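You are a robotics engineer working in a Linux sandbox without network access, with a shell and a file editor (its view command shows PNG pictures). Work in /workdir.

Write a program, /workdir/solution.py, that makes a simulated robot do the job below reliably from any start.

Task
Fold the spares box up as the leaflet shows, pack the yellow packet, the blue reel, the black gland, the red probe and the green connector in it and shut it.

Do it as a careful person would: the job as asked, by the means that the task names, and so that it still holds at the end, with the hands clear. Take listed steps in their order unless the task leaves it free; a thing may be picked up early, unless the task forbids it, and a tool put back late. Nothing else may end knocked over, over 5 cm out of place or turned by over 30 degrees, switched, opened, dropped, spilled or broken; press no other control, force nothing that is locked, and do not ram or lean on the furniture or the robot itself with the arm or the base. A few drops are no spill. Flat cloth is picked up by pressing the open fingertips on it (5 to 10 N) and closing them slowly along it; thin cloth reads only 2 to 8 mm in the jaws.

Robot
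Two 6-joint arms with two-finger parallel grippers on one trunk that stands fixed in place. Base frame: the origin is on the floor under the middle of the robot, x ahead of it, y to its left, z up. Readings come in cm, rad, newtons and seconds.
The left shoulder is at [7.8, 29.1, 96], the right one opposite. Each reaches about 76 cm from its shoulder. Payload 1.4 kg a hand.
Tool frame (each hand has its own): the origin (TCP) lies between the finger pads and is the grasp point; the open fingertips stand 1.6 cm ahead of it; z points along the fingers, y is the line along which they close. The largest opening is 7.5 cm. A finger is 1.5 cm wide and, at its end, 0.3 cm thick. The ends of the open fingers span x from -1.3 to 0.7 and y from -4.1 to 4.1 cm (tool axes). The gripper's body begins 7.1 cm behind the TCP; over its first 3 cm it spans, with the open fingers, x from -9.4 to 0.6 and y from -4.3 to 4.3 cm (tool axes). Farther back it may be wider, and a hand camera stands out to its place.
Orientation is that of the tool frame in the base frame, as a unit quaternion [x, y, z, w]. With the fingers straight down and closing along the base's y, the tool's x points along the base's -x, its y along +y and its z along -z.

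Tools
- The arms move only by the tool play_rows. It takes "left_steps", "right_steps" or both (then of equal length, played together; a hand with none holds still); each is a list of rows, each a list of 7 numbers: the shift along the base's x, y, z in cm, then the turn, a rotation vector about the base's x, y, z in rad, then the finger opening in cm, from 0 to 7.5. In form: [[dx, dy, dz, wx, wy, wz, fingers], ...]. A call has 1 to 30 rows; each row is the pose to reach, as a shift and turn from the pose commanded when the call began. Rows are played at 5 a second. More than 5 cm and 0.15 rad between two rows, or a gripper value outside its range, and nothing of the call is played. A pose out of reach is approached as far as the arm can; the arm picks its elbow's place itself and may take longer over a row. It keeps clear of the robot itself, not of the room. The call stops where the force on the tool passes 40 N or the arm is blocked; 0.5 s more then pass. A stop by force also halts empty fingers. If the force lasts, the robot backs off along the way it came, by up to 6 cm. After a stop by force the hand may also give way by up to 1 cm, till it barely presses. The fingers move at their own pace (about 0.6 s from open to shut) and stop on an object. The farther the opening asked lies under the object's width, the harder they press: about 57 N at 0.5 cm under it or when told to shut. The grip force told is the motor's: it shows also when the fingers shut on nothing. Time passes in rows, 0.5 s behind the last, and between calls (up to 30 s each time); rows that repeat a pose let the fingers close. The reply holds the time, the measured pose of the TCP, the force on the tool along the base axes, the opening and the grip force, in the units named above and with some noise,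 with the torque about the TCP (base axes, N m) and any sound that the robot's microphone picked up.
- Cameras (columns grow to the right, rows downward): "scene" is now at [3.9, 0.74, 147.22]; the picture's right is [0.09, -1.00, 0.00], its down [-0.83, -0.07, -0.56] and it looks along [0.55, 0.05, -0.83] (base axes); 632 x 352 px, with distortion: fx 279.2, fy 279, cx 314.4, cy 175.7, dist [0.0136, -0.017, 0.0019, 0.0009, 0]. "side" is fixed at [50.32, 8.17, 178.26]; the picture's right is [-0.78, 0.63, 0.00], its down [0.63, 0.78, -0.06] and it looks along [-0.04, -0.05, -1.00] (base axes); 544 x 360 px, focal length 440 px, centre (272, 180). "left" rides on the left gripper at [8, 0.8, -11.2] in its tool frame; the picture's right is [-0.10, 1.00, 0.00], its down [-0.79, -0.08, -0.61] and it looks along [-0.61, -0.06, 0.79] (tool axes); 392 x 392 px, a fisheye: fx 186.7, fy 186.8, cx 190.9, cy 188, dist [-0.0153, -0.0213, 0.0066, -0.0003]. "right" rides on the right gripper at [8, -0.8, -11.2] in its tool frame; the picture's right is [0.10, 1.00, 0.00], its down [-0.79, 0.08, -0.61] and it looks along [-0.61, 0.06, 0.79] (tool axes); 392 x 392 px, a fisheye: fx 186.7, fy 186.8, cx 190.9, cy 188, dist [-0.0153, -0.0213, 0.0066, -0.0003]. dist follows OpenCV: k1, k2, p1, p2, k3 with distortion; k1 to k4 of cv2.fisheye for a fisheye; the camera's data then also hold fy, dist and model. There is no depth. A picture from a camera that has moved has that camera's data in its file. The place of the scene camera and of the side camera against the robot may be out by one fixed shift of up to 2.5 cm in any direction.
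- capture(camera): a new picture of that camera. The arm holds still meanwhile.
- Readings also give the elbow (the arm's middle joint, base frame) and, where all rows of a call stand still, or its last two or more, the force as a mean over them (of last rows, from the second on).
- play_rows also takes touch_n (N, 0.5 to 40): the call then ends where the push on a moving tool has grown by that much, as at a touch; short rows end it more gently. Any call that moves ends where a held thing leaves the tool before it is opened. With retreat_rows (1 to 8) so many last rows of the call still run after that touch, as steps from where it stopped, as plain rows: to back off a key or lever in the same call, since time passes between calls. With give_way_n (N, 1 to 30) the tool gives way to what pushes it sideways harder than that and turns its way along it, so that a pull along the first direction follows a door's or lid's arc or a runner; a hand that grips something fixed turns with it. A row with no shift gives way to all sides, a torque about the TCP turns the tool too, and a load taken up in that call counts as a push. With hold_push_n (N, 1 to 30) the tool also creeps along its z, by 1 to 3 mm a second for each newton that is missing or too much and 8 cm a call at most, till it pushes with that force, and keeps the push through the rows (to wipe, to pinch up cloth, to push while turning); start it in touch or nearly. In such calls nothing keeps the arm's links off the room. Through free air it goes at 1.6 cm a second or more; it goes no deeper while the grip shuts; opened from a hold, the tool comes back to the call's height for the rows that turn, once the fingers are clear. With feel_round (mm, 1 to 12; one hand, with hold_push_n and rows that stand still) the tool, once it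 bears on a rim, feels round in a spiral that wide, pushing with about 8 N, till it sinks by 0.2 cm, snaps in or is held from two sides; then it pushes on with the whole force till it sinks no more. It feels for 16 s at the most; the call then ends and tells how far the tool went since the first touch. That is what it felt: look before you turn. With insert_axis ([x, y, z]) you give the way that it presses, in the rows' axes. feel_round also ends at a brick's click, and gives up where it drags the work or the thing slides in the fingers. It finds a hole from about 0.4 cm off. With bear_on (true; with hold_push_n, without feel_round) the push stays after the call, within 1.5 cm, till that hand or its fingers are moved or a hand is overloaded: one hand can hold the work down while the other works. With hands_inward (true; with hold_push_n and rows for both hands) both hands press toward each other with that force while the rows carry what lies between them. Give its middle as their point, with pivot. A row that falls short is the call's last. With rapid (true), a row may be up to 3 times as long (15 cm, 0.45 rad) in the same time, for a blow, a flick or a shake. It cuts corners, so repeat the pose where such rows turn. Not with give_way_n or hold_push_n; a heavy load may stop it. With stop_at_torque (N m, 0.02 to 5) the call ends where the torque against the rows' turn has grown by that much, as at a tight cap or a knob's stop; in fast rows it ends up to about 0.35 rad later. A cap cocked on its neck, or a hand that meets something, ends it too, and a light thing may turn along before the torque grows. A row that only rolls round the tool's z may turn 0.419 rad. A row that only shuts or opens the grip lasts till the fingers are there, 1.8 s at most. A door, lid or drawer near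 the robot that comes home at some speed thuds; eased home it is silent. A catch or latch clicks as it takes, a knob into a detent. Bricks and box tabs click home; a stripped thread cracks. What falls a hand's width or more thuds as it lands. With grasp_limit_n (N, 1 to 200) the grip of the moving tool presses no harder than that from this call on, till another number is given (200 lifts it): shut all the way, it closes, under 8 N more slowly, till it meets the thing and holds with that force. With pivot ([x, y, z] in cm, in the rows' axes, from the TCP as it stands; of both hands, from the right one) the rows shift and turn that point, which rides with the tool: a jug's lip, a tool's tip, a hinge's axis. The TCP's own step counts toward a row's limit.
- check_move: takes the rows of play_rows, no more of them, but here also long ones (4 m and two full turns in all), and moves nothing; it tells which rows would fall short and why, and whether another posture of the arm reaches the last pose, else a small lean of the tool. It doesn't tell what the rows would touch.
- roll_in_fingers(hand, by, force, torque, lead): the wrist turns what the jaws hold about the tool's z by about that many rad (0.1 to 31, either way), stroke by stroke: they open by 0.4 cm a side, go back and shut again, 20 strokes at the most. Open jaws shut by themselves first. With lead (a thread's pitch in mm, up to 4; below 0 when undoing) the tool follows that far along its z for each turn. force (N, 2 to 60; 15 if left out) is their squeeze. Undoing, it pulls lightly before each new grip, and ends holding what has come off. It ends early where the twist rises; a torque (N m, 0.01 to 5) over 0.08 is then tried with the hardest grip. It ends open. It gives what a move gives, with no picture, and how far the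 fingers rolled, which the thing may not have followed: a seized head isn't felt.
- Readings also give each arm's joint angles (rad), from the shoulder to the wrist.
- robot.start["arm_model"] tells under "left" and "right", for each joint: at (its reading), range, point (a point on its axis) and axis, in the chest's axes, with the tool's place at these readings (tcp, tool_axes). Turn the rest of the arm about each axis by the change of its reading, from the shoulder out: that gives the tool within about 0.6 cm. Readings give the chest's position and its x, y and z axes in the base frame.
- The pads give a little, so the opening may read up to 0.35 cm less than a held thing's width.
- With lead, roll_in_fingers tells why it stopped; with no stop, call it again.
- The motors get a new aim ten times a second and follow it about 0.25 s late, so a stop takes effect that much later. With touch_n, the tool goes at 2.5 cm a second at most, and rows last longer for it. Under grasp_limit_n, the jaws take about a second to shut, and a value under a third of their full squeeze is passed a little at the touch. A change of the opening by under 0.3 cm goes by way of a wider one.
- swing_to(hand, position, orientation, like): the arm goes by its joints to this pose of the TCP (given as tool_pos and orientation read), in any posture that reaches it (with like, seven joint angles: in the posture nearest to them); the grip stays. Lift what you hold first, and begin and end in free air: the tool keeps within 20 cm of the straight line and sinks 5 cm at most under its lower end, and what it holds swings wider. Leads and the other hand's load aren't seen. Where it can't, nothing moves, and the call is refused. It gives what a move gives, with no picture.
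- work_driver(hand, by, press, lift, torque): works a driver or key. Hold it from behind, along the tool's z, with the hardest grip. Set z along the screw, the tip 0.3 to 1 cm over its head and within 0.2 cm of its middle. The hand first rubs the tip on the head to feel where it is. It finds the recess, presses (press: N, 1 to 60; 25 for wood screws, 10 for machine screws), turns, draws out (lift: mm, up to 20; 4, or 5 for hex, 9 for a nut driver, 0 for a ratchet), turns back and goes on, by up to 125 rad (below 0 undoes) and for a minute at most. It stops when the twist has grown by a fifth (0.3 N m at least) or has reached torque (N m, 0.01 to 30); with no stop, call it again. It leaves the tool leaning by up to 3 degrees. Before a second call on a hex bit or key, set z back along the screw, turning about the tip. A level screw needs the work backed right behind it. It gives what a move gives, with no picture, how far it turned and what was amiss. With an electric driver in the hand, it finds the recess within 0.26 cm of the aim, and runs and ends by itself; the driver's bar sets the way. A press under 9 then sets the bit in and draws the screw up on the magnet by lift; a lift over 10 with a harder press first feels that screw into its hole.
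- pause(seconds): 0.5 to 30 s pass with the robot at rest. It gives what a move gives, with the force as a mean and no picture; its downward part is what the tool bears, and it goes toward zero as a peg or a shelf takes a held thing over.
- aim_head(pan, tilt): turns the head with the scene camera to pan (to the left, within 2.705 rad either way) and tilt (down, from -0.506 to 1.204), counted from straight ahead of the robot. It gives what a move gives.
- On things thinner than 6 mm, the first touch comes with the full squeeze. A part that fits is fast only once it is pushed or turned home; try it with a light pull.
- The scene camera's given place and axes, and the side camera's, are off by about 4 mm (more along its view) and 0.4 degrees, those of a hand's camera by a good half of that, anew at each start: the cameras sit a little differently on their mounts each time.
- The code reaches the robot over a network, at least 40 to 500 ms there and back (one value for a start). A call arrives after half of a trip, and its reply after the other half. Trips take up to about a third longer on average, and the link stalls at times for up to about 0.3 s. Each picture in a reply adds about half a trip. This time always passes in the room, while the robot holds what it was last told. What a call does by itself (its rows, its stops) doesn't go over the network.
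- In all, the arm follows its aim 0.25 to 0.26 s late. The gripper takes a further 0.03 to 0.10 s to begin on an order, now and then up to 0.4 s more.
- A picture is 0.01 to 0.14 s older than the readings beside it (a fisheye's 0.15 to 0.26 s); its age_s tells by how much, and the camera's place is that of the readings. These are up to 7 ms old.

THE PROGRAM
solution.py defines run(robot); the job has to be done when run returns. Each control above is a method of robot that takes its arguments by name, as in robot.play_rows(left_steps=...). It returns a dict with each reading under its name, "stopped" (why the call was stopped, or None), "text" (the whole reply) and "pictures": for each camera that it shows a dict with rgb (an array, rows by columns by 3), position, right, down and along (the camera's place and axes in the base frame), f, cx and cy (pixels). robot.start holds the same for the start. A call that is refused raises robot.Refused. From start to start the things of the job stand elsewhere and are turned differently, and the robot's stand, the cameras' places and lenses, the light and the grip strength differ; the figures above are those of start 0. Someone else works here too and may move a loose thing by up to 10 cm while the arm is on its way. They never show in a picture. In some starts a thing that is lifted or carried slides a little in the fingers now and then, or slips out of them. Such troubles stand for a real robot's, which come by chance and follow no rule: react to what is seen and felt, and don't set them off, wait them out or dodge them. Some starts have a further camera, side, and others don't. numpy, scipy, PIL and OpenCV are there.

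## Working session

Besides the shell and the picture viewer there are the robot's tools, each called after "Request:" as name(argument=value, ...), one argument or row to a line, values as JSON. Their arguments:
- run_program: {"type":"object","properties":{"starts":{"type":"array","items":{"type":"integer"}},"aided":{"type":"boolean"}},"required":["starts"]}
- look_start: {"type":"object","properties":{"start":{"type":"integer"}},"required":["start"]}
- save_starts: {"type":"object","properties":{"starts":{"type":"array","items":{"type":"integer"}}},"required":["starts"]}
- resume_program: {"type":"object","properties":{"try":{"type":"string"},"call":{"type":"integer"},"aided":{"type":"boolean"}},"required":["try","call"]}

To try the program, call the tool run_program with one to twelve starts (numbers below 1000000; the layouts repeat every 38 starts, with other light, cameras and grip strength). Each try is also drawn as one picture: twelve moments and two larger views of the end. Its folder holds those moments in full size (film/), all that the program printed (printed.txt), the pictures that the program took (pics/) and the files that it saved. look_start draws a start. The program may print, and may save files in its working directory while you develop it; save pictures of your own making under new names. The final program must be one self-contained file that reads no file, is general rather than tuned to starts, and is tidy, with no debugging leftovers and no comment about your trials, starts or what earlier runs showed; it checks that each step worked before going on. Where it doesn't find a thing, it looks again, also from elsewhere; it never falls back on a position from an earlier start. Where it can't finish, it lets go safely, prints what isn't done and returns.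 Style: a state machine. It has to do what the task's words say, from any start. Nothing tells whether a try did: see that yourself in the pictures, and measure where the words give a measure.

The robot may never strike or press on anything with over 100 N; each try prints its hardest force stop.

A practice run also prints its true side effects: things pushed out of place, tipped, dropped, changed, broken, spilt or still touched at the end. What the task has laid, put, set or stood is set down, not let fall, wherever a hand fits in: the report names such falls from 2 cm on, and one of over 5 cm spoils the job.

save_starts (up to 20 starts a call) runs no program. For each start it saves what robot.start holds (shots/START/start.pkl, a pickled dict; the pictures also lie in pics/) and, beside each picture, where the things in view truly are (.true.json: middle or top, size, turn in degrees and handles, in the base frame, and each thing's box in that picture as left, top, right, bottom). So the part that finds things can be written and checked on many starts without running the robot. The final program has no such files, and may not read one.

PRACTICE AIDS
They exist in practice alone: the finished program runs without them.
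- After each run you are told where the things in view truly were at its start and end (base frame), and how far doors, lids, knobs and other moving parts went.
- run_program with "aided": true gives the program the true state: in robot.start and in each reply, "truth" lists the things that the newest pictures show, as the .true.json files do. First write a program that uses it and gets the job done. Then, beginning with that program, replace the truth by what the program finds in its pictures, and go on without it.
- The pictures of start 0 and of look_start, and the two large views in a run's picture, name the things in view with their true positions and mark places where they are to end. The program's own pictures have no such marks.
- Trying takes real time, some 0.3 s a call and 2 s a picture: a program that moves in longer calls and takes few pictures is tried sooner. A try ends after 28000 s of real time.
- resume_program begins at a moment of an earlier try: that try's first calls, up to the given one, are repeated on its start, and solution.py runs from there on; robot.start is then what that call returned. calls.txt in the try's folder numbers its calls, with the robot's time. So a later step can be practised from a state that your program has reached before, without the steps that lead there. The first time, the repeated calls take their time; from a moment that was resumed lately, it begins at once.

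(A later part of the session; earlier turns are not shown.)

```bash
cd /workdir && wc -l p/* && cat p/2_arm.py
```

```text
  121 p/1_geo.py
  379 p/2_arm.py
  133 p/3_box.py
   74 p/45_parts.py
  227 p/4_see.py
   61 p/5_cal.py
  173 p/6_bench.py
  454 p/7_hands.py
  359 p/8_job.py
 1981 total


# ------------------------------------------------------------------ arms

JOINT_LOW = vec(-2.583, -1.536, 0.035, -1.536, 0.035, -2.059)
JOINT_HIGH = vec(1.2, 2.059, 3.054, 1.536, 3.107, 2.059)
SERVO_STIFFNESS = vec(80, 80, 80, 10, 10, 10)                    # N m per rad
JOINT_FLEX = np.radians([0.15, 0.04, 0.06, 0.48, 0.48, 0.48])    # rad per N m, unseen by the motors
WIDE = 7.5
TIP = vec(0.15, 0, 1.58)


def lattice(xs, ys, zs):
    return np.array(list(product(xs, ys, zs)), float)


# The hand above its fingers, as centres of small balls in the tool frame.
HAND = np.vstack([lattice((-8.4, -6.4, -4.4, -2.4, -0.4), (-3.5, -1.2, 1.2, 3.5), (-8, -10)),
                  lattice((-6.4, -2.4), (-2, 2), (-12, -14.5, -17, -19.5)),
                  lattice((7.5, 9), (-1, 1), (-11, -13)), lattice((0, 2.5, 5), (0,), (-14,)),
                  lattice((-5, -7), (0,), (-5.5,))])
HAND_AND_FINGERS = np.vstack([HAND, lattice((-0.3,), (0,), (1, -1, -3, -5)), lattice((-2.5,), (0,), (-2.5, -5))])


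def finger_section(back):
    """The corners of the shut fingers that far behind their tips, from TIP."""
    half = np.interp(back, (0, 1.58, 3.58, 7.1), (0.3, 0.7, 1.3, 2.3))
    slant = np.interp(back, (0, 1.58, 4.1, 5.8, 7.1), (-0.4, -2, -4, -6, -9.5))
    return lattice((0.7, slant), (half, -half), (TIP[2] - back,)) - TIP


FINGERS = np.vstack([finger_section(back) for back in np.arange(0, 7.1, 0.2)])


@dataclass
class Way:
    """A waypoint: the true tool pose, the opening and the force to exert at a point of the tool."""
    pose: np.ndarray
    gap: float = None
    push: np.ndarray = field(default_factory=lambda: np.zeros(3))
    at: np.ndarray = field(default_factory=TIP.copy)

    @classmethod
    def to(cls, point, R, gap=None, push=(0, 0, 0), at=TIP):
        return cls(pose(R, point - R @ at), gap, np.array(push, float), at)

    def moved(self, shift, gap=None):
        """The same waypoint, shifted and without force."""
        return Way(pose(None, shift) @ self.pose, self.gap if gap is None else gap, at=self.at)

    @property
    def point(self):
        return apply(self.pose, self.at)


class Chain:
    """The kinematics of one arm as its motors see it."""

    def __init__(self, model, side):
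        moving = [0, 1, 3, 4, 5, 6]
        chest = pose(None, (0, 0, 96))
        u, _, vt = np.linalg.svd(np.array(model['tool_axes']).T)
        self.side = side
        self.shoulder = vec(6, 30 * side, 96)
        self.zero = np.array(model['at'])[moving]
        self.points = apply(chest, np.array(model['point'])[moving])
        self.axes = unit(np.array(model['axis'])[moving])
        self.tool = chest @ pose(u @ vt, model['tcp'])

    def forward(self, q):
        """The tool pose and each joint's place and axis."""
        T, points, axes = np.eye(4), [], []
        for point, axis, angle in zip(self.points, self.axes, q - self.zero):
            points.append(apply(T, point))
            axes.append(T[:3, :3] @ axis)
            R = rotation(axis * angle)
            T = T @ pose(R, point - R @ point)
        return T @ self.tool, np.array(points), np.array(axes)

    def backward(self, T):
        """The joint angles for tool poses, how much reach is left over, and where the wrist's two big joints are."""
        x, y, z, p = (T[..., :3, k] for k in range(4))
        wrist = p - 16.63 * z - 4.4 * x - self.shoulder
        azimuth = np.arctan2(wrist[..., 1], wrist[..., 0])
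        c, s = np.cos(azimuth), np.sin(azimuth)
        pitch = np.arctan2(-z[..., 2], z[..., 0] * c + z[..., 1] * s)
        pitch = np.where(pitch < -np.pi / 2, pitch + 2 * np.pi, pitch)
        out = np.hypot(wrist[..., 0], wrist[..., 1]) - 2 - 7.4 * np.cos(pitch)
        up = wrist[..., 2] + 7.4 * np.sin(pitch)
        upper, fore, span = 26.4, 25.22, np.hypot(out, up)
        bend = np.arccos(np.clip((span ** 2 - upper ** 2 - fore ** 2) / (2 * upper * fore), -1, 1))
        shoulder = np.pi / 2 - np.arctan2(up, out) - np.arctan2(fore * np.sin(bend), upper + fore * np.cos(bend))
        elbow = bend + 0.2402
        yaw = np.arcsin(np.clip(z[..., 1] * c - z[..., 0] * s, -1, 1))
        normal = np.stack([np.sin(pitch) * c, np.sin(pitch) * s, np.cos(pitch)], -1)
        roll = np.arctan2((y * normal).sum(-1), -(x * normal).sum(-1))
        q = np.stack([-self.side * azimuth, shoulder, elbow, pitch + np.pi / 2 - shoulder - elbow,
                      np.pi / 2 + self.side * yaw, -self.side * roll], -1)
        from_trunk = np.hypot(np.maximum(0, (out + 2) * c - 9), np.maximum(0, up + 8)) - 4.5
        reach = np.min([upper + fore - span, from_trunk, 15 * np.minimum(q - JOINT_LOW, JOINT_HIGH - q).min(-1)], 0)
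        return q, reach, self.shoulder + np.vstack([wrist, np.stack([(out + 2) * c, (out + 2) * s, up], -1)])

    def torques(self, q, loads):
        """The joint torques in N m from loads given as (link, point, force)."""
        _, points, axes = self.forward(q)
        return sum((axes * np.cross(point - points, force)).sum(1) * (np.arange(6) <= link)
                   for link, point, force in loads) / 100

    def flex(self, q, push, at):
        """How far the links bend under their weight and under a push of the tool."""
        T, points, _ = self.forward(q)
        return JOINT_FLEX * self.torques(q, [(1, points[1:3].mean(0), -14.7 * Z), (2, points[2:4].mean(0), -9.8 * Z),
                                             (3, points[4], -7.8 * Z), (5, apply(T, (-3, 0, -10)), -8.8 * Z),
                                             (5, apply(T, at), -push)])

    def displaced(self, T, q, change):
        return self.forward(q + change)[0] @ inverse(self.forward(q)[0]) @ T


class Arm:
    """One arm, moved in true poses: its calibration, its give and its friction are made up for here."""

    # The likely size of its errors: six joint offsets, the camera's mount, the shoulder's place and tilt.
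    ERRORS = np.r_[np.radians([1, 1, 1, 2.5, 2.5, 2.5]), 0.3, 0.3, 0.4, np.radians([0.3] * 3), [1.5] * 3,
                   np.radians([1, 1])]

    def __init__(self, rig, name, side):
        self.rig, self.name, self.side = rig, name, side
        self.chain = Chain(rig.readings['arm_model'][name], side)
        self.set_errors(np.zeros(len(self.ERRORS)))
        self.trim = np.zeros(6)
        self.command, self.opening = self.reading(), min(WIDE, self.gap)
        self.adrift = True      # the commanded pose is only roughly known
        self.other = None
        self.pressing = None    # the waypoint at which it holds the box down
        self.load = None        # while it carries a part: the waypoint at which it took it

    def set_errors(self, errors):
        shoulder = pose(None, self.chain.shoulder)
        self.offsets, self.mount = errors[:6], nudge(errors[6:12])
        self.base = shoulder @ nudge(np.r_[errors[12:], 0]) @ inverse(shoulder)

    def read(self, what):
        return self.rig.readings[f'{self.name}_{what}']

    @property
    def gap(self):
        return self.read('finger_gap')

    def reading(self):
        return pose(Rotation.from_quat(self.read('orientation')).as_matrix(), self.read('tool_pos'))

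    def pose(self, push=np.zeros(3), reading=None):
        """Where the tool truly is."""
        T = self.reading() if reading is None else reading
        q = self.chain.backward(T)[0]
        return self.base @ self.chain.displaced(T, q, self.offsets + self.chain.flex(q, push, TIP))

    def hides(self, eye, point):
        """Whether the hand is in the way from the eye to the point."""
        fingers = [lattice((0,), (side * (self.gap / 2 + 0.3),), (1, -0.5, -2, -3.5, -5)) for side in (1, -1)]
        rays = apply(self.pose(), np.vstack([HAND, *fingers])) - eye
        sight = unit(point - eye)
        return ((rays @ sight > 8) & (norm(np.cross(rays, sight)) < 1.5)).any()

    def joints(self, T):
        return self.chain.backward(inverse(self.base) @ T)[0]

    def aim(self, way):
        """The pose to command so that the tool comes to the waypoint and pushes as asked."""
        T, q = inverse(self.base) @ way.pose, self.joints(way.pose)
        load = self.chain.torques(q, [(5, apply(T, way.at), way.push)])
        change = self.trim - self.offsets - self.chain.flex(q, way.push, way.at) + load / SERVO_STIFFNESS
        return self.chain.displaced(T, q, change)

    def eased(self, way):
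        """The waypoint with no more force than the arm can exert there without being taken for blocked."""
        lag = norm(self.aim(way)[:3, 3] - self.aim(Way(way.pose))[:3, 3])
        return replace(way, push=way.push * min(1, 9 / max(lag, 1)))

    def margin(self, ways, obstacles=np.zeros((0, 3))):
        """The least room left by reach, joint ranges, the robot's body, the things around and the other arm."""
        poses = np.array([way.pose for way in ways])
        _, reach, wrist = self.chain.backward(inverse(self.base) @ poses)
        if reach.min() < -1:
            return reach.min()
        pushing = self.chain.backward(np.array([self.aim(way) for way in ways]))[1]
        hand, whole = (np.vstack([apply(T, points) for T in poses]) for points in (HAND, HAND_AND_FINGERS))
        other = self.other.pose()
        other_hand, other_wrist = apply(other, HAND_AND_FINGERS), self.other.chain.backward(other)[2]
        return min(reach.min(), pushing.min(), self.rig.clearance(hand).min() - 1.5,
                   self.rig.clearance(wrist).min() - 5.5, cdist(whole, other_hand).min() - 2.5,
                   cdist(wrist, other_hand).min() - 6.5, cdist(whole, other_wrist).min() - 6.5,
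                   cdist(hand, obstacles).min(initial=99) - 1.8, cdist(wrist, obstacles).min(initial=99) - 6)

    def choose(self, plan, options, enough=1.5, **around):
        """The first option whose waypoints leave enough room, or else the one that leaves most."""
        self.trim = np.zeros(6)
        best, most = None, -np.inf
        for option in options:
            margin = self.margin(plan(*option), **around)
            if margin > most:
                best, most = option, margin
            if most >= enough:
                break
        return best, most

    def plan(self, plan, options, enough=1.5):
        return plan(*self.choose(plan, options, enough)[0])

    def go(self, *ways, **options):
        return self.rig.move({self: ways}, **options)

    def follow(self, *ways, **options):
        """Goes through the waypoints, even if the card slips from between the fingers on the way."""
        for _ in range(5):
            reached = self.go(*ways, **options)
            if reached is None:
                break
            ways = ways[min(reached + 1, len(ways) - 1):]

    def grip(self, gap, **options):
        """Moves only the fingers."""
        return self.rig.move({self: [Way(None, gap)]}, **options)

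    def settle(self, way, limit=0.04):
        """Goes to a waypoint and trims away what friction and unforeseen forces leave, by up to that many rad."""
        self.go(way, hold=1)
        for _ in range(4):
            T = self.pose(way.push)
            if norm(apply(T, way.at) - way.point) < 0.15 and norm(difference(T, way.pose)[3:]) < 0.02:
                break
            self.trim = np.clip(self.trim + 0.8 * (self.joints(way.pose) - self.joints(T)), -limit, limit)
            self.go(way, hold=1)

    def press(self, way):
        """Sets the fingertips down at the waypoint and leaves them pushing."""
        self.travel(way.moved(8 * Z))
        self.settle(way.moved(0.8 * Z))
        self.go(way.moved(-0.5 * Z), way, step=0.4, hold=1, grasp_limit_n=200)
        self.pressing = way

    def rise(self, gap=None, shift=(0, 0, 0)):
        self.trim, self.pressing = np.zeros(6), None
        way = Way(self.pose())
        self.go(way.moved(0.8 * Z, gap), way.moved(4 * Z - 4 * way.pose[:3, 2] + shift))

    def resync(self):
        """Makes the commanded pose known again; for free air."""
        self.command = T = self.reading()
        try:
            self.rig.take(self.rig.robot.swing_to(
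                hand=self.name, position=T[:3, 3].tolist(), like=self.read('joint angles'),
                orientation=Rotation.from_matrix(T[:3, :3]).as_quat().tolist()))
            self.adrift = False
        except self.rig.robot.Refused:
            pass

    def aloft(self, T, height):
        """The pose lifted to the height, tilted as far as it takes to stay in reach, and drawn back from the shelf."""
        position = T[:3, 3] + Z * max(0, height - apply(T, TIP)[2])
        axis = np.cross(position - self.chain.shoulder, Z)
        poses = np.array([pose(turn(axis, angle) @ T[:3, :3], position) for angle in range(0, 42, 3)])
        _, reach, wrist = self.chain.backward(inverse(self.base) @ poses)
        best = np.argmax(np.minimum(np.minimum(reach, 1.2), self.rig.clearance(wrist).reshape(2, -1).min(0) - 5))
        points = np.vstack([apply(poses[best], HAND), wrist[best::len(poses)] + (4, 4, 0)])[:, :2]
        return pose(None, (X + Y) * min(0, (self.rig.shelf - points).max(1).min() - 2)) @ poses[best]

    def route(self, way, height):
        """Waypoints up, across by the joints and down to the goal."""
        self.trim = np.zeros(6)
        start, end = self.aloft(self.pose(), height), self.aloft(way.pose, height)
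        first, last = self.joints(start), self.joints(end)
        shares = np.linspace(0, 1, int(np.abs(last - first).max() / 0.18) + 2)[1:-1]
        between = [self.aloft(self.base @ self.chain.forward(first + (last - first) * share)[0], height)
                   for share in shares]
        return [Way(T) for T in (start, *between)] + [Way(end, way.gap), way]

    def travel(self, way, height=None):
        return self.rig.travel({self: way}, height)


class Rig:
    """The robot: its readings, its two arms and its cameras."""

    def __init__(self, robot):
        self.robot, self.readings = robot, dict(robot.start)
        self.arms = self.left, self.right = Arm(self, 'left', 1), Arm(self, 'right', -1)
        self.left.other, self.right.other = self.right, self.left
        self.head = np.eye(4)
        self.headroom = TABLE + 12      # fingertips at this height pass over all that is on the table
        self.horizon = [0], [np.inf]    # for each y, the x at which the leaflet stands
        self.shelf = vec(999, 999)      # the near corner of what stands beside the table
        self.clicks = 0

    def clearance(self, points):
        """How far these points keep from the robot's body, the table, the leaflet and the shelf."""
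        x, y, z = points.T
        return np.min([np.maximum(x - 16, z - 89.5), z - TABLE, np.interp(y, *self.horizon) + 0.2 * (z - TABLE) + 1.5 - x,
                       (self.shelf - points[:, :2]).max(1)], 0)

    def take(self, reply):
        self.readings.update(reply)
        self.clicks += reply.get('heard', '').count('click')
        return reply

    def pause(self, seconds):
        self.take(self.robot.pause(seconds=seconds))

    def view(self, arm=None):
        """A new picture from a hand's camera, or else from the head's."""
        camera = arm.name if arm else 'scene'
        view = View(self.take(self.robot.capture(camera=camera))['pictures'][camera], arm)
        view.pose = self.camera_pose(view)
        return view

    def camera_pose(self, view):
        if view.arm is None:
            return view.nominal @ self.head
        return view.arm.pose(reading=view.reading) @ view.arm.mount @ inverse(view.reading) @ view.nominal

    def travel(self, goals, height=None):
        routes = {}
        for arm, way in goals.items():
            routes[arm] = arm.route(way, height or self.headroom)
            if arm.adrift:
                arm.go(routes[arm][0], hold=1)
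                arm.resync()
        return self.move(routes, step=4)

    @staticmethod
    def rows(paths, step, ramp):
        """Cuts paths into rows short enough to be played: the waypoint's number and each arm's pose and opening."""
        rows, now = [], {arm: (arm.command, arm.opening) for arm in paths}
        for number in range(max(len(path) for path in paths.values())):
            goal, count = {}, 1
            for arm, path in paths.items():
                way, (T, gap) = path[min(number, len(path) - 1)], now[arm]
                goal[arm] = (T if way.pose is None else arm.aim(way), gap if way.gap is None else way.gap)
                change = difference(T, goal[arm][0])
                count = max(count, norm(change[:3]) / step, norm(change[3:]) / 0.135,
                            ramp * abs(goal[arm][1] - gap) / 0.9)
            for share in np.linspace(0, 1, int(np.ceil(count)) + 1)[1:]:
                row = {}
                for arm in paths:
                    gap = now[arm][1] + (goal[arm][1] - now[arm][1]) * (share if ramp else 1)
                    last = rows[-1][1][arm][1] if rows else arm.opening
                    # A very small change of the opening would go by way of a wider one.
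                    row[arm] = (blend(now[arm][0], goal[arm][0], share), last if abs(gap - last) < 0.33 else gap)
                rows.append((number, row))
            now = goal
        return rows

    def move(self, paths, step=3.0, hold=0, ramp=False, **options):
        """Plays the arms' paths together. Returns the number of the waypoint at which a held thing
        left the fingers, or None; raises Stopped when a hand ran into something."""
        rows = self.rows(paths, step, ramp)
        rows += rows[-1:] * hold
        for start in range(0, len(rows), 30):
            part = rows[start:start + 30]
            steps = {f'{arm.name}_steps': [[*difference(arm.command, row[arm][0]).tolist(),
                                            float(np.clip(row[arm][1], 0, WIDE))] for _, row in part] for arm in paths}
            reply = self.take(self.robot.play_rows(**steps, **options))
            for arm in paths:
                arm.command, arm.opening = part[-1][1][arm]
                arm.adrift |= any('reach' in key for key in reply)
            if reply['stopped']:
                found = re.search(r'row (\d+)', reply['stopped'])
                number, row = part[min(int(found.group(1)), len(part)) - 1 if found else -1]
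                for arm in self.arms:
                    arm.command, arm.adrift = arm.reading(), True
                    arm.opening = row[arm][1] if arm in row else arm.opening
                if 'left the tool' not in reply['stopped']:
                    raise Stopped(reply['stopped'])
                for arm in self.arms:
                    if arm.pressing and arm not in paths:
                        arm.go(arm.pressing, step=1)
                return number
        return None
```

```bash
cd /workdir && cat p/7_hands.py
```

```text
# ------------------------------------------------------------------ handling

def along_panels(*steps, outside=0.0):
    """The point reached from the back wall's hinge by steps of (fold, length), then that far outside the last panel."""
    point, slope = vec(0, 7.15, CARD / 2), 0
    for fold, length in steps:
        slope += fold
        point = point + length * vec(0, cosd(slope), sind(slope))
    return point + outside * vec(0, sind(slope), -cosd(slope))


WALL = 86       # the back wall's angle while the wings hook on the ears


class Hands:
    """What the hands do to the box and the parts. Points and directions are in the box frame."""

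    def __init__(self, bench):
        self.bench, self.rig = bench, bench.rig
        self.sense = bench.sense
        self.front_arm, self.lid_arm = self.rig.arms[::int(self.sense)]

    @property
    def box(self):
        return self.bench.box

    def own_end(self, arm):
        return -Y if arm is self.front_arm else Y

    def inward(self, arm, tilt):
        """Fingers closing across the box and the hand leaning toward its own end, away from the other hand."""
        return facing(-bearing(self.own_end(arm)), tilt)

    def hold_down(self, arm, y, tilt=30):
        arm.press(self.box.way((0, y, CARD), self.inward(arm, tilt), 0, -20 * Z, vec(0.6, 0, TIP[2])))

    def drag(self, goal):
        """Slides the box to the goal under the fingertips of both hands."""
        boxes = [self.box.changed(blend(self.box.pose, goal, share)) for share in np.linspace(0, 1, 5)]
        angles, paths = self.box.angles, {}
        front_spots = (-3,) if max(angles.values()) > 60 else (-10, -4) if angles['wall top'] > 5 else (-15, -10, -4)
        for arm, spots in ((self.front_arm, front_spots), (self.lid_arm, (22, 17))):
            def plan(y, tilt):
                points = [apply(box.pose, (0, y, CARD)) for box in boxes]
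                R = facing(bearing(points[2] - arm.chain.shoulder), tilt)
                push = 8 * (0.55 * unit(points[-1] - points[0]) - Z)
                return [Way.to(points[0], R, 0, -8 * Z), *(Way.to(point, R, 0, push) for point in points[1:])]

            paths[arm] = arm.plan(plan, [(y, tilt) for tilt in (10, 20, 30, 40) for y in spots], 2)
            arm.travel(paths[arm][0].moved(6 * Z))
        self.rig.move({arm: [path[0].moved(Z)] for arm, path in paths.items()})
        self.rig.move({arm: [path[0].moved(-0.5 * Z), path[0]] for arm, path in paths.items()}, 0.5, grasp_limit_n=200)
        self.bench.box = boxes[2]
        self.rig.move(paths, 1.2, hold=1)
        ends = {arm: path[-1] for arm, path in paths.items()}
        for _ in range(3):
            lags = {arm: (path[-1].point - apply(arm.pose(path[-1].push), TIP)) * (1, 1, 0) for arm, path in paths.items()}
            if max(map(norm, lags.values())) < 0.3:
                break
            ends = {arm: replace(end, pose=pose(None, np.clip(lags[arm], -1, 1)) @ end.pose) for arm, end in ends.items()}
            self.rig.move({arm: [end] for arm, end in ends.items()}, 0.6, hold=1)
        self.rig.move({arm: [Way(arm.pose()).moved(Z * z) for z in (0, 0.6, 1.5, 6)] for arm in paths})
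        self.bench.box = boxes[-1]

    def pinch_up(self, arm, name, start):
        """Starts a crease: one fingertip holds the card down inside it while the other lifts the panel by its edge."""
        panel, flat, top = PANELS[name], start < (8 if name == 'wall top' else 13), 39 if name == 'wall top' else 48
        out, length = vec(*panel.out), panel.length
        edge = length * cosd(max(0, start - 6))
        inside = min(1.0 if name == 'wall top' else 0.8 if flat else 1.5, 6.7 - edge)
        wide, level, force = inside + edge + 0.75, -3.3 if flat else -1.5, 21 if flat else 19

        def poser(sign, lean, along):
            def way(tilt, gap, force=0, x=0, z=0, order=None):
                R = tool_axes(out * sind(tilt) - Z * cosd(tilt), sign * out) @ turn(Y, lean * max(tilt, 0) / top)
                point = panel.hinge + out * (x - inside) + np.cross(Z, out) * along + Z * (z + CARD / 2)
                inner_tip = vec(TIP[0] - 0.55 * np.sign(lean), -sign * (gap / 2 + 0.15), TIP[2])
                return self.box.way(point, R, gap if order is None else order, -force * Z, inner_tip)
            return way

        def plan(*option):
            way = poser(*option)
            return [way(0, 7, z=6), way(level, 7, force), way(25, 5, 16), way(top, 4, 12), way(top, 4, z=2)]

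        shifts = (0, -1.5, 1.5) if 'wing' in name else (0, -2, 2, -4, 4)
        options = sorted(product((1, -1), (0, -10, 10, -20, 20), shifts), key=lambda o: abs(o[1]) + 1.7 * abs(o[2]))
        way = poser(*arm.choose(plan, options, 2)[0])
        arm.travel(way(level, wide, z=6))
        arm.go(way(level, wide, z=3.2))
        arm.settle(way(level, wide, z=0.9))
        landing = way(level, wide, z=-0.6)
        arm.go(landing, step=0.5, hold=1)
        error = (apply(arm.pose(-3 * Z), landing.at) - way(level, wide).point) @ self.box.pose[:3, :3]
        way = partial(way, x=error @ out, z=error[2] - 0.12 * flat)
        arm.go(way(level, wide, force), step=0.6)

        def span(tilt, fold, inside=inside):
            if fold > 90 + tilt:
                return inside * sind(fold) / sind(fold - tilt)
            return inside * cosd(tilt) + length * cosd(fold - tilt) - 0.15

        shut = inside + length - 1.2 if flat else 0
        arm.go(way(level, span(level, start), force, order=shut), hold=3, grasp_limit_n=7)
        if flat:
            tilts = (-3, -2.7, -2.4, -2.1, -1.8, -1.5, -1.2, -0.8, -0.4, 0, 1, 2, 3.5)
            arm.go(*(way(tilt, span(0, 0) - 0.15, force, order=shut) for tilt in tilts))
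        gap = arm.gap
        arm.go(way(3.5 * flat, gap, force, order=shut), grasp_limit_n=11)
        inside_now = max(0, gap + 0.15 - length * cosd(start))
        ahead = bearing((inside_now + length * cosd(start), length * sind(start))) - level
        ways = []
        for tilt in np.linspace(3.5, top, 9)[1:]:
            fold = tilt + ahead + np.degrees(np.arcsin(min(1, inside_now * sind(tilt + ahead) / length)))
            ways.append(way(tilt, span(tilt, fold, inside_now), np.interp(tilt, (10, 50), (force, 11.5)), order=0.8 * shut))
        arm.go(*ways[:-1], arm.eased(ways[-1]), step=4, hold=1)
        gap, arm.trim = arm.gap, np.zeros(6)
        tip = apply(arm.pose(), way(top, gap).at) - way(top, gap, x=0).point
        way, wide = partial(way, x=tip @ self.box.pose[:3, :3] @ out), min(WIDE, max(gap + 1, 3 + inside))
        arm.go(way(top, gap, 3, order=gap + 0.5), way(top, wide, z=0.5), way(top / 2, wide, z=2.7), way(top / 2, wide, z=7))

    def bear_on(self, panel, hinge, fold, R, moment):
        """The waypoint at which the shut fingers bear on a panel's outside, folded that far, with that moment in N cm."""
        out = vec(*panel.out)
        radial, normal = out * cosd(fold) + Z * sind(fold), Z * cosd(fold) - out * sind(fold)
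        edge, corners = hinge + radial * panel.length, FINGERS[:32] @ R.T
        if fold > 90:
            point = edge - radial * 1.3 - normal * ((corners @ normal).max() + CARD / 2)
            return self.box.way(point, R, 0, normal * moment / (panel.length - 1.3))
        depth = min(1.3, edge[2] - 0.45)
        corners = corners[corners[:, 2] <= depth + 0.1]
        point = edge - Z * depth + out * (((corners - Z * depth) @ normal).max() + CARD / 2) / sind(fold)
        slope = min(90 - fold, 30)
        lever = (panel.length - 1.3 * (fold / 90) ** 4) * sind(fold + slope)
        return self.box.way(point, R, 0, (Z * sind(slope) - out * cosd(slope)) * moment / lever)

    def push_over(self, arm, name, top, moment, force=0):
        """Folds a started panel to that angle, from where it springs back. Beyond 135 degrees it is pressed down."""
        panel, start = PANELS[name], max(15, self.box.angles[name])
        out = vec(*panel.out)
        away = self.own_end(arm) * abs(out[0]) + self.sense * X * abs(out[1])
        hinge = panel.hinge + away * (3 if 'side' in name else 0.5)
        outward, aside = np.array([out, self.own_end(arm)]) @ self.box.pose[:3, :3].T
        steep = min(top, 135)

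        def turned(tilt, lean, roll):
            R = tool_axes(-Z - out * np.tan(np.radians(tilt)) - away * np.tan(np.radians(lean)), np.cross(out, Z))
            return R @ turn(Z, roll)

        def plan(*option):
            at = partial(self.bear_on, panel, hinge, R=turned(*option))
            ways = [at(fold, moment=moment * min(1, (fold - start + 5) / 40) * (0.5 + fold / 260))
                    for fold in np.linspace(start, steep, 10)]
            down = force * unit(-Z - outward * np.tan(np.radians(90 - top / 2)))
            ways += [replace(at(135 + (top - 135) * share, moment=0), push=ways[9].push * (1 - share) + down * share)
                     for share in (0.5, 1) if force]
            back = [at(steep, moment=0.6 * moment)]
            back += [at(fold, moment=0).moved(0.3 * Z) for fold in np.linspace(steep, 0.57 * top - 3, 4)[1:]]
            return [ways[0].moved(1.5 * outward + Z * z) for z in (8, 0.7, 0)] + ways + back + [back[-1].moved(5 * Z + outward + 3 * aside)]

        if out[0]:
            options = sorted(product((0, 10, -10), (18, 28, 8), range(-150, 181, 30)),
                             key=lambda o: abs(abs(o[2]) - 90) / 30 + abs(o[0] - 4) / 10 + abs(o[1] - 20) / 12)
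        else:
            options = product((25, 12, 0), (0, 15, 30), (90, -90))
        options = [option for option in options if (FINGERS[:32] @ turned(*option).T @ -out).max() < 1.25]
        ways = [arm.eased(way) for way in arm.plan(plan, options, 0.9)]
        arm.travel(ways[0])
        arm.settle(ways[1])
        if force:
            arm.go(*ways[2:10], step=1)
            arm.settle(ways[10], 0.06)
            arm.go(*ways[11:-5], step=1, hold=1)
            self.rig.pause(8)
        else:
            arm.go(*ways[2:-5], step=1)
            arm.settle(ways[-6], 0.1)
        arm.trim = np.zeros(6)
        arm.go(*ways[-5:], step=1.5)

    def fold_ear(self, arm, name):
        """Swings an ear in with the fingertips and then squeezes it against its side."""
        sx, sy = np.sign(PANELS[name].hinge[:2])
        out, start = sx * X, min(self.box.angles[name], 60)
        outer = -np.sign(self.inward(arm, 0)[:, 1] @ out)

        def turned(lean, tilt, roll):
            R = turn(np.cross(out, Z), -tilt) @ self.inward(arm, lean)
            return R @ turn(Z, roll * np.sign(-R[:, 1] @ out))

        def overhang(option):
            return (FINGERS[:72] @ turned(*option[:3]).T @ -out).max()

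        def plan(lean, tilt, roll, last_tilt):
            def swing(fold, radius, off, gap=0, push=1.5, up=0):
                share = np.clip((fold - 35) / 55, 0, 1)
                radial, normal = vec(-sx * sind(fold), sy * cosd(fold), 0), vec(sx * cosd(fold), sy * sind(fold), 0)
                return self.box.way(vec(9.15 * sx, 6.83 * sy, 1.2 + share + up) + radial * radius + normal * off,
                                    turned(lean, tilt + (last_tilt - tilt) * share, roll * (1 - share)), gap,
                                    -normal * push, TIP + Y * outer * gap / 2)

            def astride(gap, y, x=0, up=0):
                return self.box.way((sx * (9.45 - gap / 2 - x), sy * y, 2.2 + up), turned(lean, last_tilt, 0), gap)

            return [swing(start, 4.7, 2.4, 0, 0, 5.5), swing(start, 4.7, 2.4, 0, 0),
                    *(swing(fold, np.interp(fold, (0, 50), (4.8, 4.4)), 0.7) for fold in np.linspace(start, max(start, 50), 5)),
                    swing(70, 4.2, 0.8, 3), swing(90, 4.1, 1, 5.7), swing(110, 4.1, 0.8, 5.3), swing(130, 4, 0.6, 3.9),
                    astride(2.6, 3.8), astride(0.9, 3.5),
                    astride(0.9, 3.5, 0.6), astride(2.2, 3.8, 0.7), astride(3.3, 4.8, 0.7), astride(3.8, 6.2, 0.7),
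                    astride(3.8, 7.5, 0.6), astride(3.8, 8.8, 0.3), astride(3.8, 9, 0, 4.5)]

        options = [option for option in product((30, 22), (20, 12, 5, -3), (0, 30, 60, 90), (0, -8, 8))
                   if overhang(option) < 0.8 and (option[0] == 30 or option[1] == 20)]
        options.sort(key=lambda option: max(overhang(option), 0.62) + option[2] / 3000 + abs(option[3]) / 100)
        ways = arm.plan(plan, options, 1.2)
        arm.travel(ways[0])
        arm.settle(ways[1])
        arm.go(*ways[2:13], step=1.3, hold=6, ramp=True, grasp_limit_n=25)
        arm.go(*ways[13:], step=1.5, ramp=True)

    def at_front(self, y, z, tilt=0, gap=0, push=(0, 0, 0), x=4):
        """A waypoint of the inner fingertip at the front wall, the hand leaning toward the robot."""
        R = tool_axes(Y * sind(tilt) - Z * cosd(tilt), -self.sense * Y) @ turn(Y, -25)
        return self.box.way((x * self.sense, y, z), R, gap, push, TIP - Y * self.sense * (gap / 2 + 0.15))

    def fingertips(self, arm):
        return apply(inverse(self.box.pose) @ arm.pose(), TIP)

    def roll_front(self):
        """Raises the front wall and rolls the inner wall over the ears, ending with both between the pads."""
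        arm, way = self.front_arm, self.at_front
        if self.box.angles['front wall'] < 20:
            arm.travel(way(-20, 6, 35))
            arm.go(way(-19.5, 0.7, 35), step=1.5, hold=1)
            ways = [way(-16.5, 0.7, 35)]
            ways += [way(-7.15 - reach * cosd(fold), 0.14 + reach * sind(fold), 35, gap, vec(0, sind(fold), cosd(fold)) * 1.5)
                     for fold, reach, gap in ((15, 8.8, 0), (30, 8.5, 0), (45, 8.2, 0), (60, 8, 1.5), (75, 8, 2.5), (90, 8, 3.5))]
            ways += [way(-5.5, 7.8, 35, 4.6, (0, 2, -0.5)), way(-4.6, 7.2, 35, 5.4, (0, 1.3, -2.5)),
                     way(-3.5, 6.4, 35, 5.15, -4.5 * Z), way(-3.45, 5.4, 33, 5, -6 * Z), way(-3.45, 4.5, 26, 4.6, -7 * Z),
                     way(-3.55, 3.55, 17, 4.1, -7 * Z)]
        else:
            # The wall has sprung back half rolled: the outer finger stands it up again.
            arm.travel(way(-10, 13, 42, 5.5))
            arm.go(way(-10, 7, 42, 5.5), way(-6.5, 7.2, 42, 5.5, (0, 2, 0)), step=1.2)
            arm.settle(way(-4.2, 6.8, 40, 4.4, (0, 5, 0)), 0.08)
            ways = [way(-4.2, 5.2, 30, 3.7, (0, 3, -3)), way(-4.1, 3.7, 18, 3.4, (0, 1, -5))]
        arm.follow(*ways, step=1.2, ramp=True, hold=1, grasp_limit_n=200)
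        self.note('rolled')
        gap = min(3.75, ways[-1].gap)
        for inward, down in ((0, 8), (-3, 12), (3, 12), (-5, 16), (4, 16), (0, 22)):
            arm.follow(way(gap - 7.35, 2.4, 8, gap, (0, inward, -down)), step=1, hold=1)
            self.note(f'down {inward} {down}')
            if self.fingertips(arm)[2] < 2.8:
                break
        arm.follow(way(-4.7, 1.6, -2, 2.6, -3.5 * Z), step=1.2, ramp=True)
        arm.trim = np.zeros(6)

    def lock_front(self):
        """Squeezes the inner wall's foot up to the slots, has the other hand press it down into them and lets go."""
        arm, presser, way = self.front_arm, self.lid_arm, self.at_front

        def squeeze(tilt=0, gap=1.1):
            arm.follow(replace(way(-6.05, 1.15, tilt, gap), gap=0), step=0.5, hold=4)

        if arm.gap < 4.3:
            squeeze(-8, 1.7)
            squeeze()
            self.note('squeezed')
        if (width := arm.gap) < 1.2:
            # The pads now hold so loosely that the inner wall can slide down between them.
            arm.follow(way(-6.25, 1.15, 0, width), hold=4)
            self.note('relaxed')
        if width < 1.2 and self.rig.clicks < 2:
            presser.rise()
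            middle = apply(inverse(self.box.pose) @ arm.pose(), TIP - 4.8 * Z)[1]

            def plan(x, tilt, lean, azimuth):
                ridge = self.box.way((x * self.sense, middle + 0.55, 5.55), facing(azimuth * self.sense - 90, tilt, lean * self.sense),
                                     0, (0, -3, -22), vec(-0.4, 0, TIP[2]))
                return [ridge.moved(8 * Z), ridge]

            presser.press(presser.plan(plan, product((-7.5, -6.5), (28, 33), (10, 18, 0), (-25, -10)))[1])
            self.note('pressed')
            for _ in range(3):
                if self.rig.clicks >= 2:
                    break
                arm.follow(way(-6.25, 1.0, 0, width, -12 * Z), step=0.8, hold=3)
                self.note('dragged')
                if self.rig.clicks < 2:
                    arm.follow(way(-6.25, 1.6, 0, width + 0.4), step=0.8, hold=2)
                    squeeze()
                    arm.follow(way(-6.25, 1.15, 0, width), hold=3)
        for x, z in ((4, 2), (4, 2), (4.3, 2.6), (7, 9)):
            arm.go(way(-3.5, z, 0, 6.5, x=x), step=2)
        self.note('let go')

    def press_wall_top(self):
        """Drives the inner wall's tabs home from above."""
        self.front_arm.press(self.at_front(-6.45, 5.55, 5, push=-25 * Z, x=0))
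        self.front_arm.rise()

    def behind(self, point, tilt, push=(0, 0, 0)):
        """A waypoint of the lid hand's leading fingertip, the hand leaning away from the box."""
        R = tool_axes(-Y * sind(tilt) - Z * cosd(tilt), -self.sense * Y) @ turn(Y, -18)
        return self.box.way(point, R, 0, push, TIP + Y * self.sense * 0.15)

    def lift_lid(self):
        """Takes the flap between the pads and lifts the lid by it, so that it springs back clear of the table."""
        arm, angles = self.lid_arm, self.box.angles

        def way(wall, lid, gap=0.0, along=1.7, force=0.0):
            flap = angles['flap'] - wall / 8
            R = self.behind(np.zeros(3), 90 - wall - lid - flap).pose[:3, :3]
            push = self.box.pose[:3, :3] @ vec(0, -sind(wall + lid), cosd(wall + lid)) * force
            return Way.to(apply(self.box.pose, along_panels((wall, 5.12), (lid, 13.3), (flap, along))), R, gap, push)

        start = max(0, angles['back wall']), max(0, angles['lid'])
        arm.travel(way(*start, 3.2, 8))
        arm.settle(way(*start, 3.2, 5.5))
        arm.go(way(*start, 3.2), step=1.2, hold=1)
        arm.grip(0, hold=4, grasp_limit_n=20)
        folds = [fold for fold in ((10, 4), (22, 9), (35, 14), (48, 20)) if sum(fold) > sum(start)]
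        arm.follow(*(way(*fold, force=1.5) for fold in folds), step=1.5, hold=8)
        self.note('lifted')
        arm.follow(way(35, 14, force=1), way(22, 8), step=1.5)
        arm.go(way(20, 7, 3.2), way(20, 7, 3.2, 8), step=1.5)

    def on_lid(self, wall, lid, along, force, forward=0.0):
        """The waypoint at which the lid hand bears on the lid's outside, that far from its hinge."""
        slope = wall + lid
        point = along_panels((wall, 5.12), (lid, along), outside=np.interp(slope, (30, 70), (0.8, 0.2)))
        return self.behind(point, np.interp(slope, (30, 90, 150), (48, 42, 32)),
                           force * vec(0, -sind(slope), cosd(slope)) - forward * Y)

    def on_flap(self, lid, flap, along, force, lift=0.0, off=0.0):
        """The waypoint at which the front hand bears on the flap's outside while the back wall stands."""
        slope = WALL + lid + flap
        _, y, z = along_panels((WALL, 5.12), (lid, 13.3), (flap, along), outside=0.2 + off)
        return self.at_front(y, z, 42, 0, force * vec(0, -sind(slope), cosd(slope)) + lift * Z, x=0)

    def swing_lid(self, last):
        """Sets the lid hand behind the lid and pushes it up until it slopes that much."""
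        pusher, back = self.lid_arm, self.box.pose[:3, 1]
        wall, lid = self.box.angles['back wall'], self.box.angles['lid']
        start = self.on_lid(wall, lid, 12, 0)
        pusher.travel(start.moved(5 * back + 6 * Z))
        folds = ((25, 8, 12, 1), (38, 12, 12, 1), (50, 15, 12, 1), (65, 22, 10, 1.5), (78, 30, 8, 2), (85, 40, 6.5, 2.5),
                 (87, 50, 6.5, 3), (WALL, 57, 6.5, 3))
        pusher.go(start.moved(4 * back), start,
                  *(self.on_lid(*fold) for fold in folds if wall + lid < sum(fold[:2]) <= last), step=1.5, grasp_limit_n=200)

    def raise_lid(self):
        """Stands the back wall and the lid up, and lets them spring back."""
        self.swing_lid(110)
        self.rig.pause(3)
        self.note('raised')
        last = self.on_lid(30, 6, 12, 0)
        self.lid_arm.go(self.on_lid(65, 22, 10, 1), self.on_lid(48, 14, 12, 0), last, last.moved(4 * self.box.pose[:3, 1]),
                        last.moved(5 * self.box.pose[:3, 1] + 6 * Z), step=2)

    def lower_lid(self):
        """Swings the lid over until the wings are in and the flap hangs before the front wall, and holds it there."""
        holder, pusher = self.front_arm, self.lid_arm
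        holder.press(self.at_front(-6.3, 5.45, 50, push=(0, 1, -9), x=0))
        self.swing_lid(WALL + 57)
        holder.trim, holder.pressing = np.zeros(6), None
        holder.go(*(self.at_front(y, z, 50, x=0) for y, z in ((-6.3, 5.9), (-7.5, 6.5), (-11.5, 8), (-12, 12))), step=1.5)
        pusher.go(self.on_lid(WALL, 62, 6.5, 3))
        pusher.settle(self.on_lid(WALL, 66, 6.5, 3), 0.08)

    def tuck_flap(self):
        """Bends the flap in over the front wall while the lid comes down, and presses the lid home."""
        tucker, pusher, rest = self.front_arm, self.lid_arm, self.box.angles['flap']
        tucker.settle(self.on_flap(66, rest, 3.0, 0, off=1.5))

        def both(lid, flap, along, down=0.0):
            force = 0.36 * (flap - rest + 3) / along
            lift = 2.5 * min(1, force / 3)
            return (self.on_flap(lid, flap, along, force, lift),
                    self.on_lid(WALL, lid, 6.5, 3 + 2 * lift + down, 0.5 * force))

        def play(*steps):
            self.rig.move(dict(zip((tucker, pusher), zip(*(both(*step) for step in steps)))), 0.6, hold=1)

        play(*((66, flap, np.interp(flap, (50, 105), (3.1, 2.7))) for flap in np.linspace(rest, 100, 6)), (69, 105, 2.7))
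        tucker.settle(both(69, 105, 2.7)[0], 0.1)
        self.note('swept')
        play((73, 105, 2.7, 1), (77, 102, 2.6, 3), (81, 98, 2.0, 6))
        self.note('entered')
        tucker.trim = np.zeros(6)
        self.rig.move({tucker: [self.at_front(y, z, 42, x=0) for y, z in ((-6.3, 6.4), (-8, 7.2), (-11, 10))],
                       pusher: [self.on_lid(WALL, 85, 6.5, 8)]}, 0.7)
        self.note('released')
        pusher.trim = np.zeros(6)
        pusher.go(self.on_lid(88, 94, 6.5, 14), step=0.5, hold=4)
        self.note('home')
        pusher.rise()

    def note(self, tag):
        pass

    @staticmethod
    def grasp(part, place, heading, tilt):
        """The waypoints from which a part is looked at and at which the open fingers stand round it.
        The heading is counted from its length."""
        width = part.size[0] if part.round else abs(cosd(heading)) * part.size[1] + abs(sind(heading)) * part.size[0]
        R, slant = place[:3, :3] @ facing(heading, tilt), 0.6 * abs(sind(tilt))
        way = Way.to(apply(place, Z * (0.4 + slant)) + R[:, 2] * slant, R, min(WIDE, width + 2.2))
        return [way.moved(5 * Z - 6 * R[:, 2], WIDE), way]

    def pick(self, arm, part, grip):
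        """Looks at a part from close by and takes it up. Tells whether it is in the fingers."""
        for _ in range(2):
            expected = self.bench.places[part]
            above, way = self.grasp(part, expected, *grip)
            arm.travel(above)
            arm.go(above, hold=1)
            if not self.bench.locate(part, arm):
                return False
            above, way = self.grasp(part, self.bench.places[part], *grip)
            if arm.margin([above, way]) < 0:
                return False
            if norm(self.bench.places[part][:3, 3] - expected[:3, 3]) < 3:
                break
        arm.settle(way.moved(3 * Z))
        arm.go(way, step=1.2)
        arm.grip(0, hold=4, grasp_limit_n=30)
        arm.load = way
        return self.carry(arm, partial(arm.go, way.moved(3 * Z, 0), step=1.5))

    @staticmethod
    def carry(arm, move):
        """Makes a move with a part, going on if it only shifts in the fingers. Tells whether it is still held."""
        for _ in range(4):
            if arm.gap < 0.6 or move() is None:
                break
            arm.grip(0, hold=3)
        if arm.gap < 0.6:
            arm.load = None
        return arm.load is not None

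    def put(self, arm, way):
        """Carries the part just above what is in its path and sets it down. Tells whether it was held till then."""
        surface, path = self.box.surface(), np.linspace(apply(arm.pose(), TIP), way.point, 20)
        height = surface[cdist(surface[:, :2], path[:, :2]).min(1) < 9, 2].max(initial=TABLE + 2) + 2.5
        moves = (partial(arm.travel, way.moved(Z * (height - way.point[2]), 0), height),
                 partial(arm.settle, way.moved(2.6 * Z, 0)), partial(arm.go, way.moved(-0.1 * Z, 0), step=0.8, hold=1))
        if not all(self.carry(arm, move) for move in moves):
            return False
        gap, arm.load = arm.gap + 1, None
        arm.grip(gap, hold=2)
        arm.go(way.moved(Z * 3, gap), way.moved(Z * 8, gap), step=2)
        return True
```

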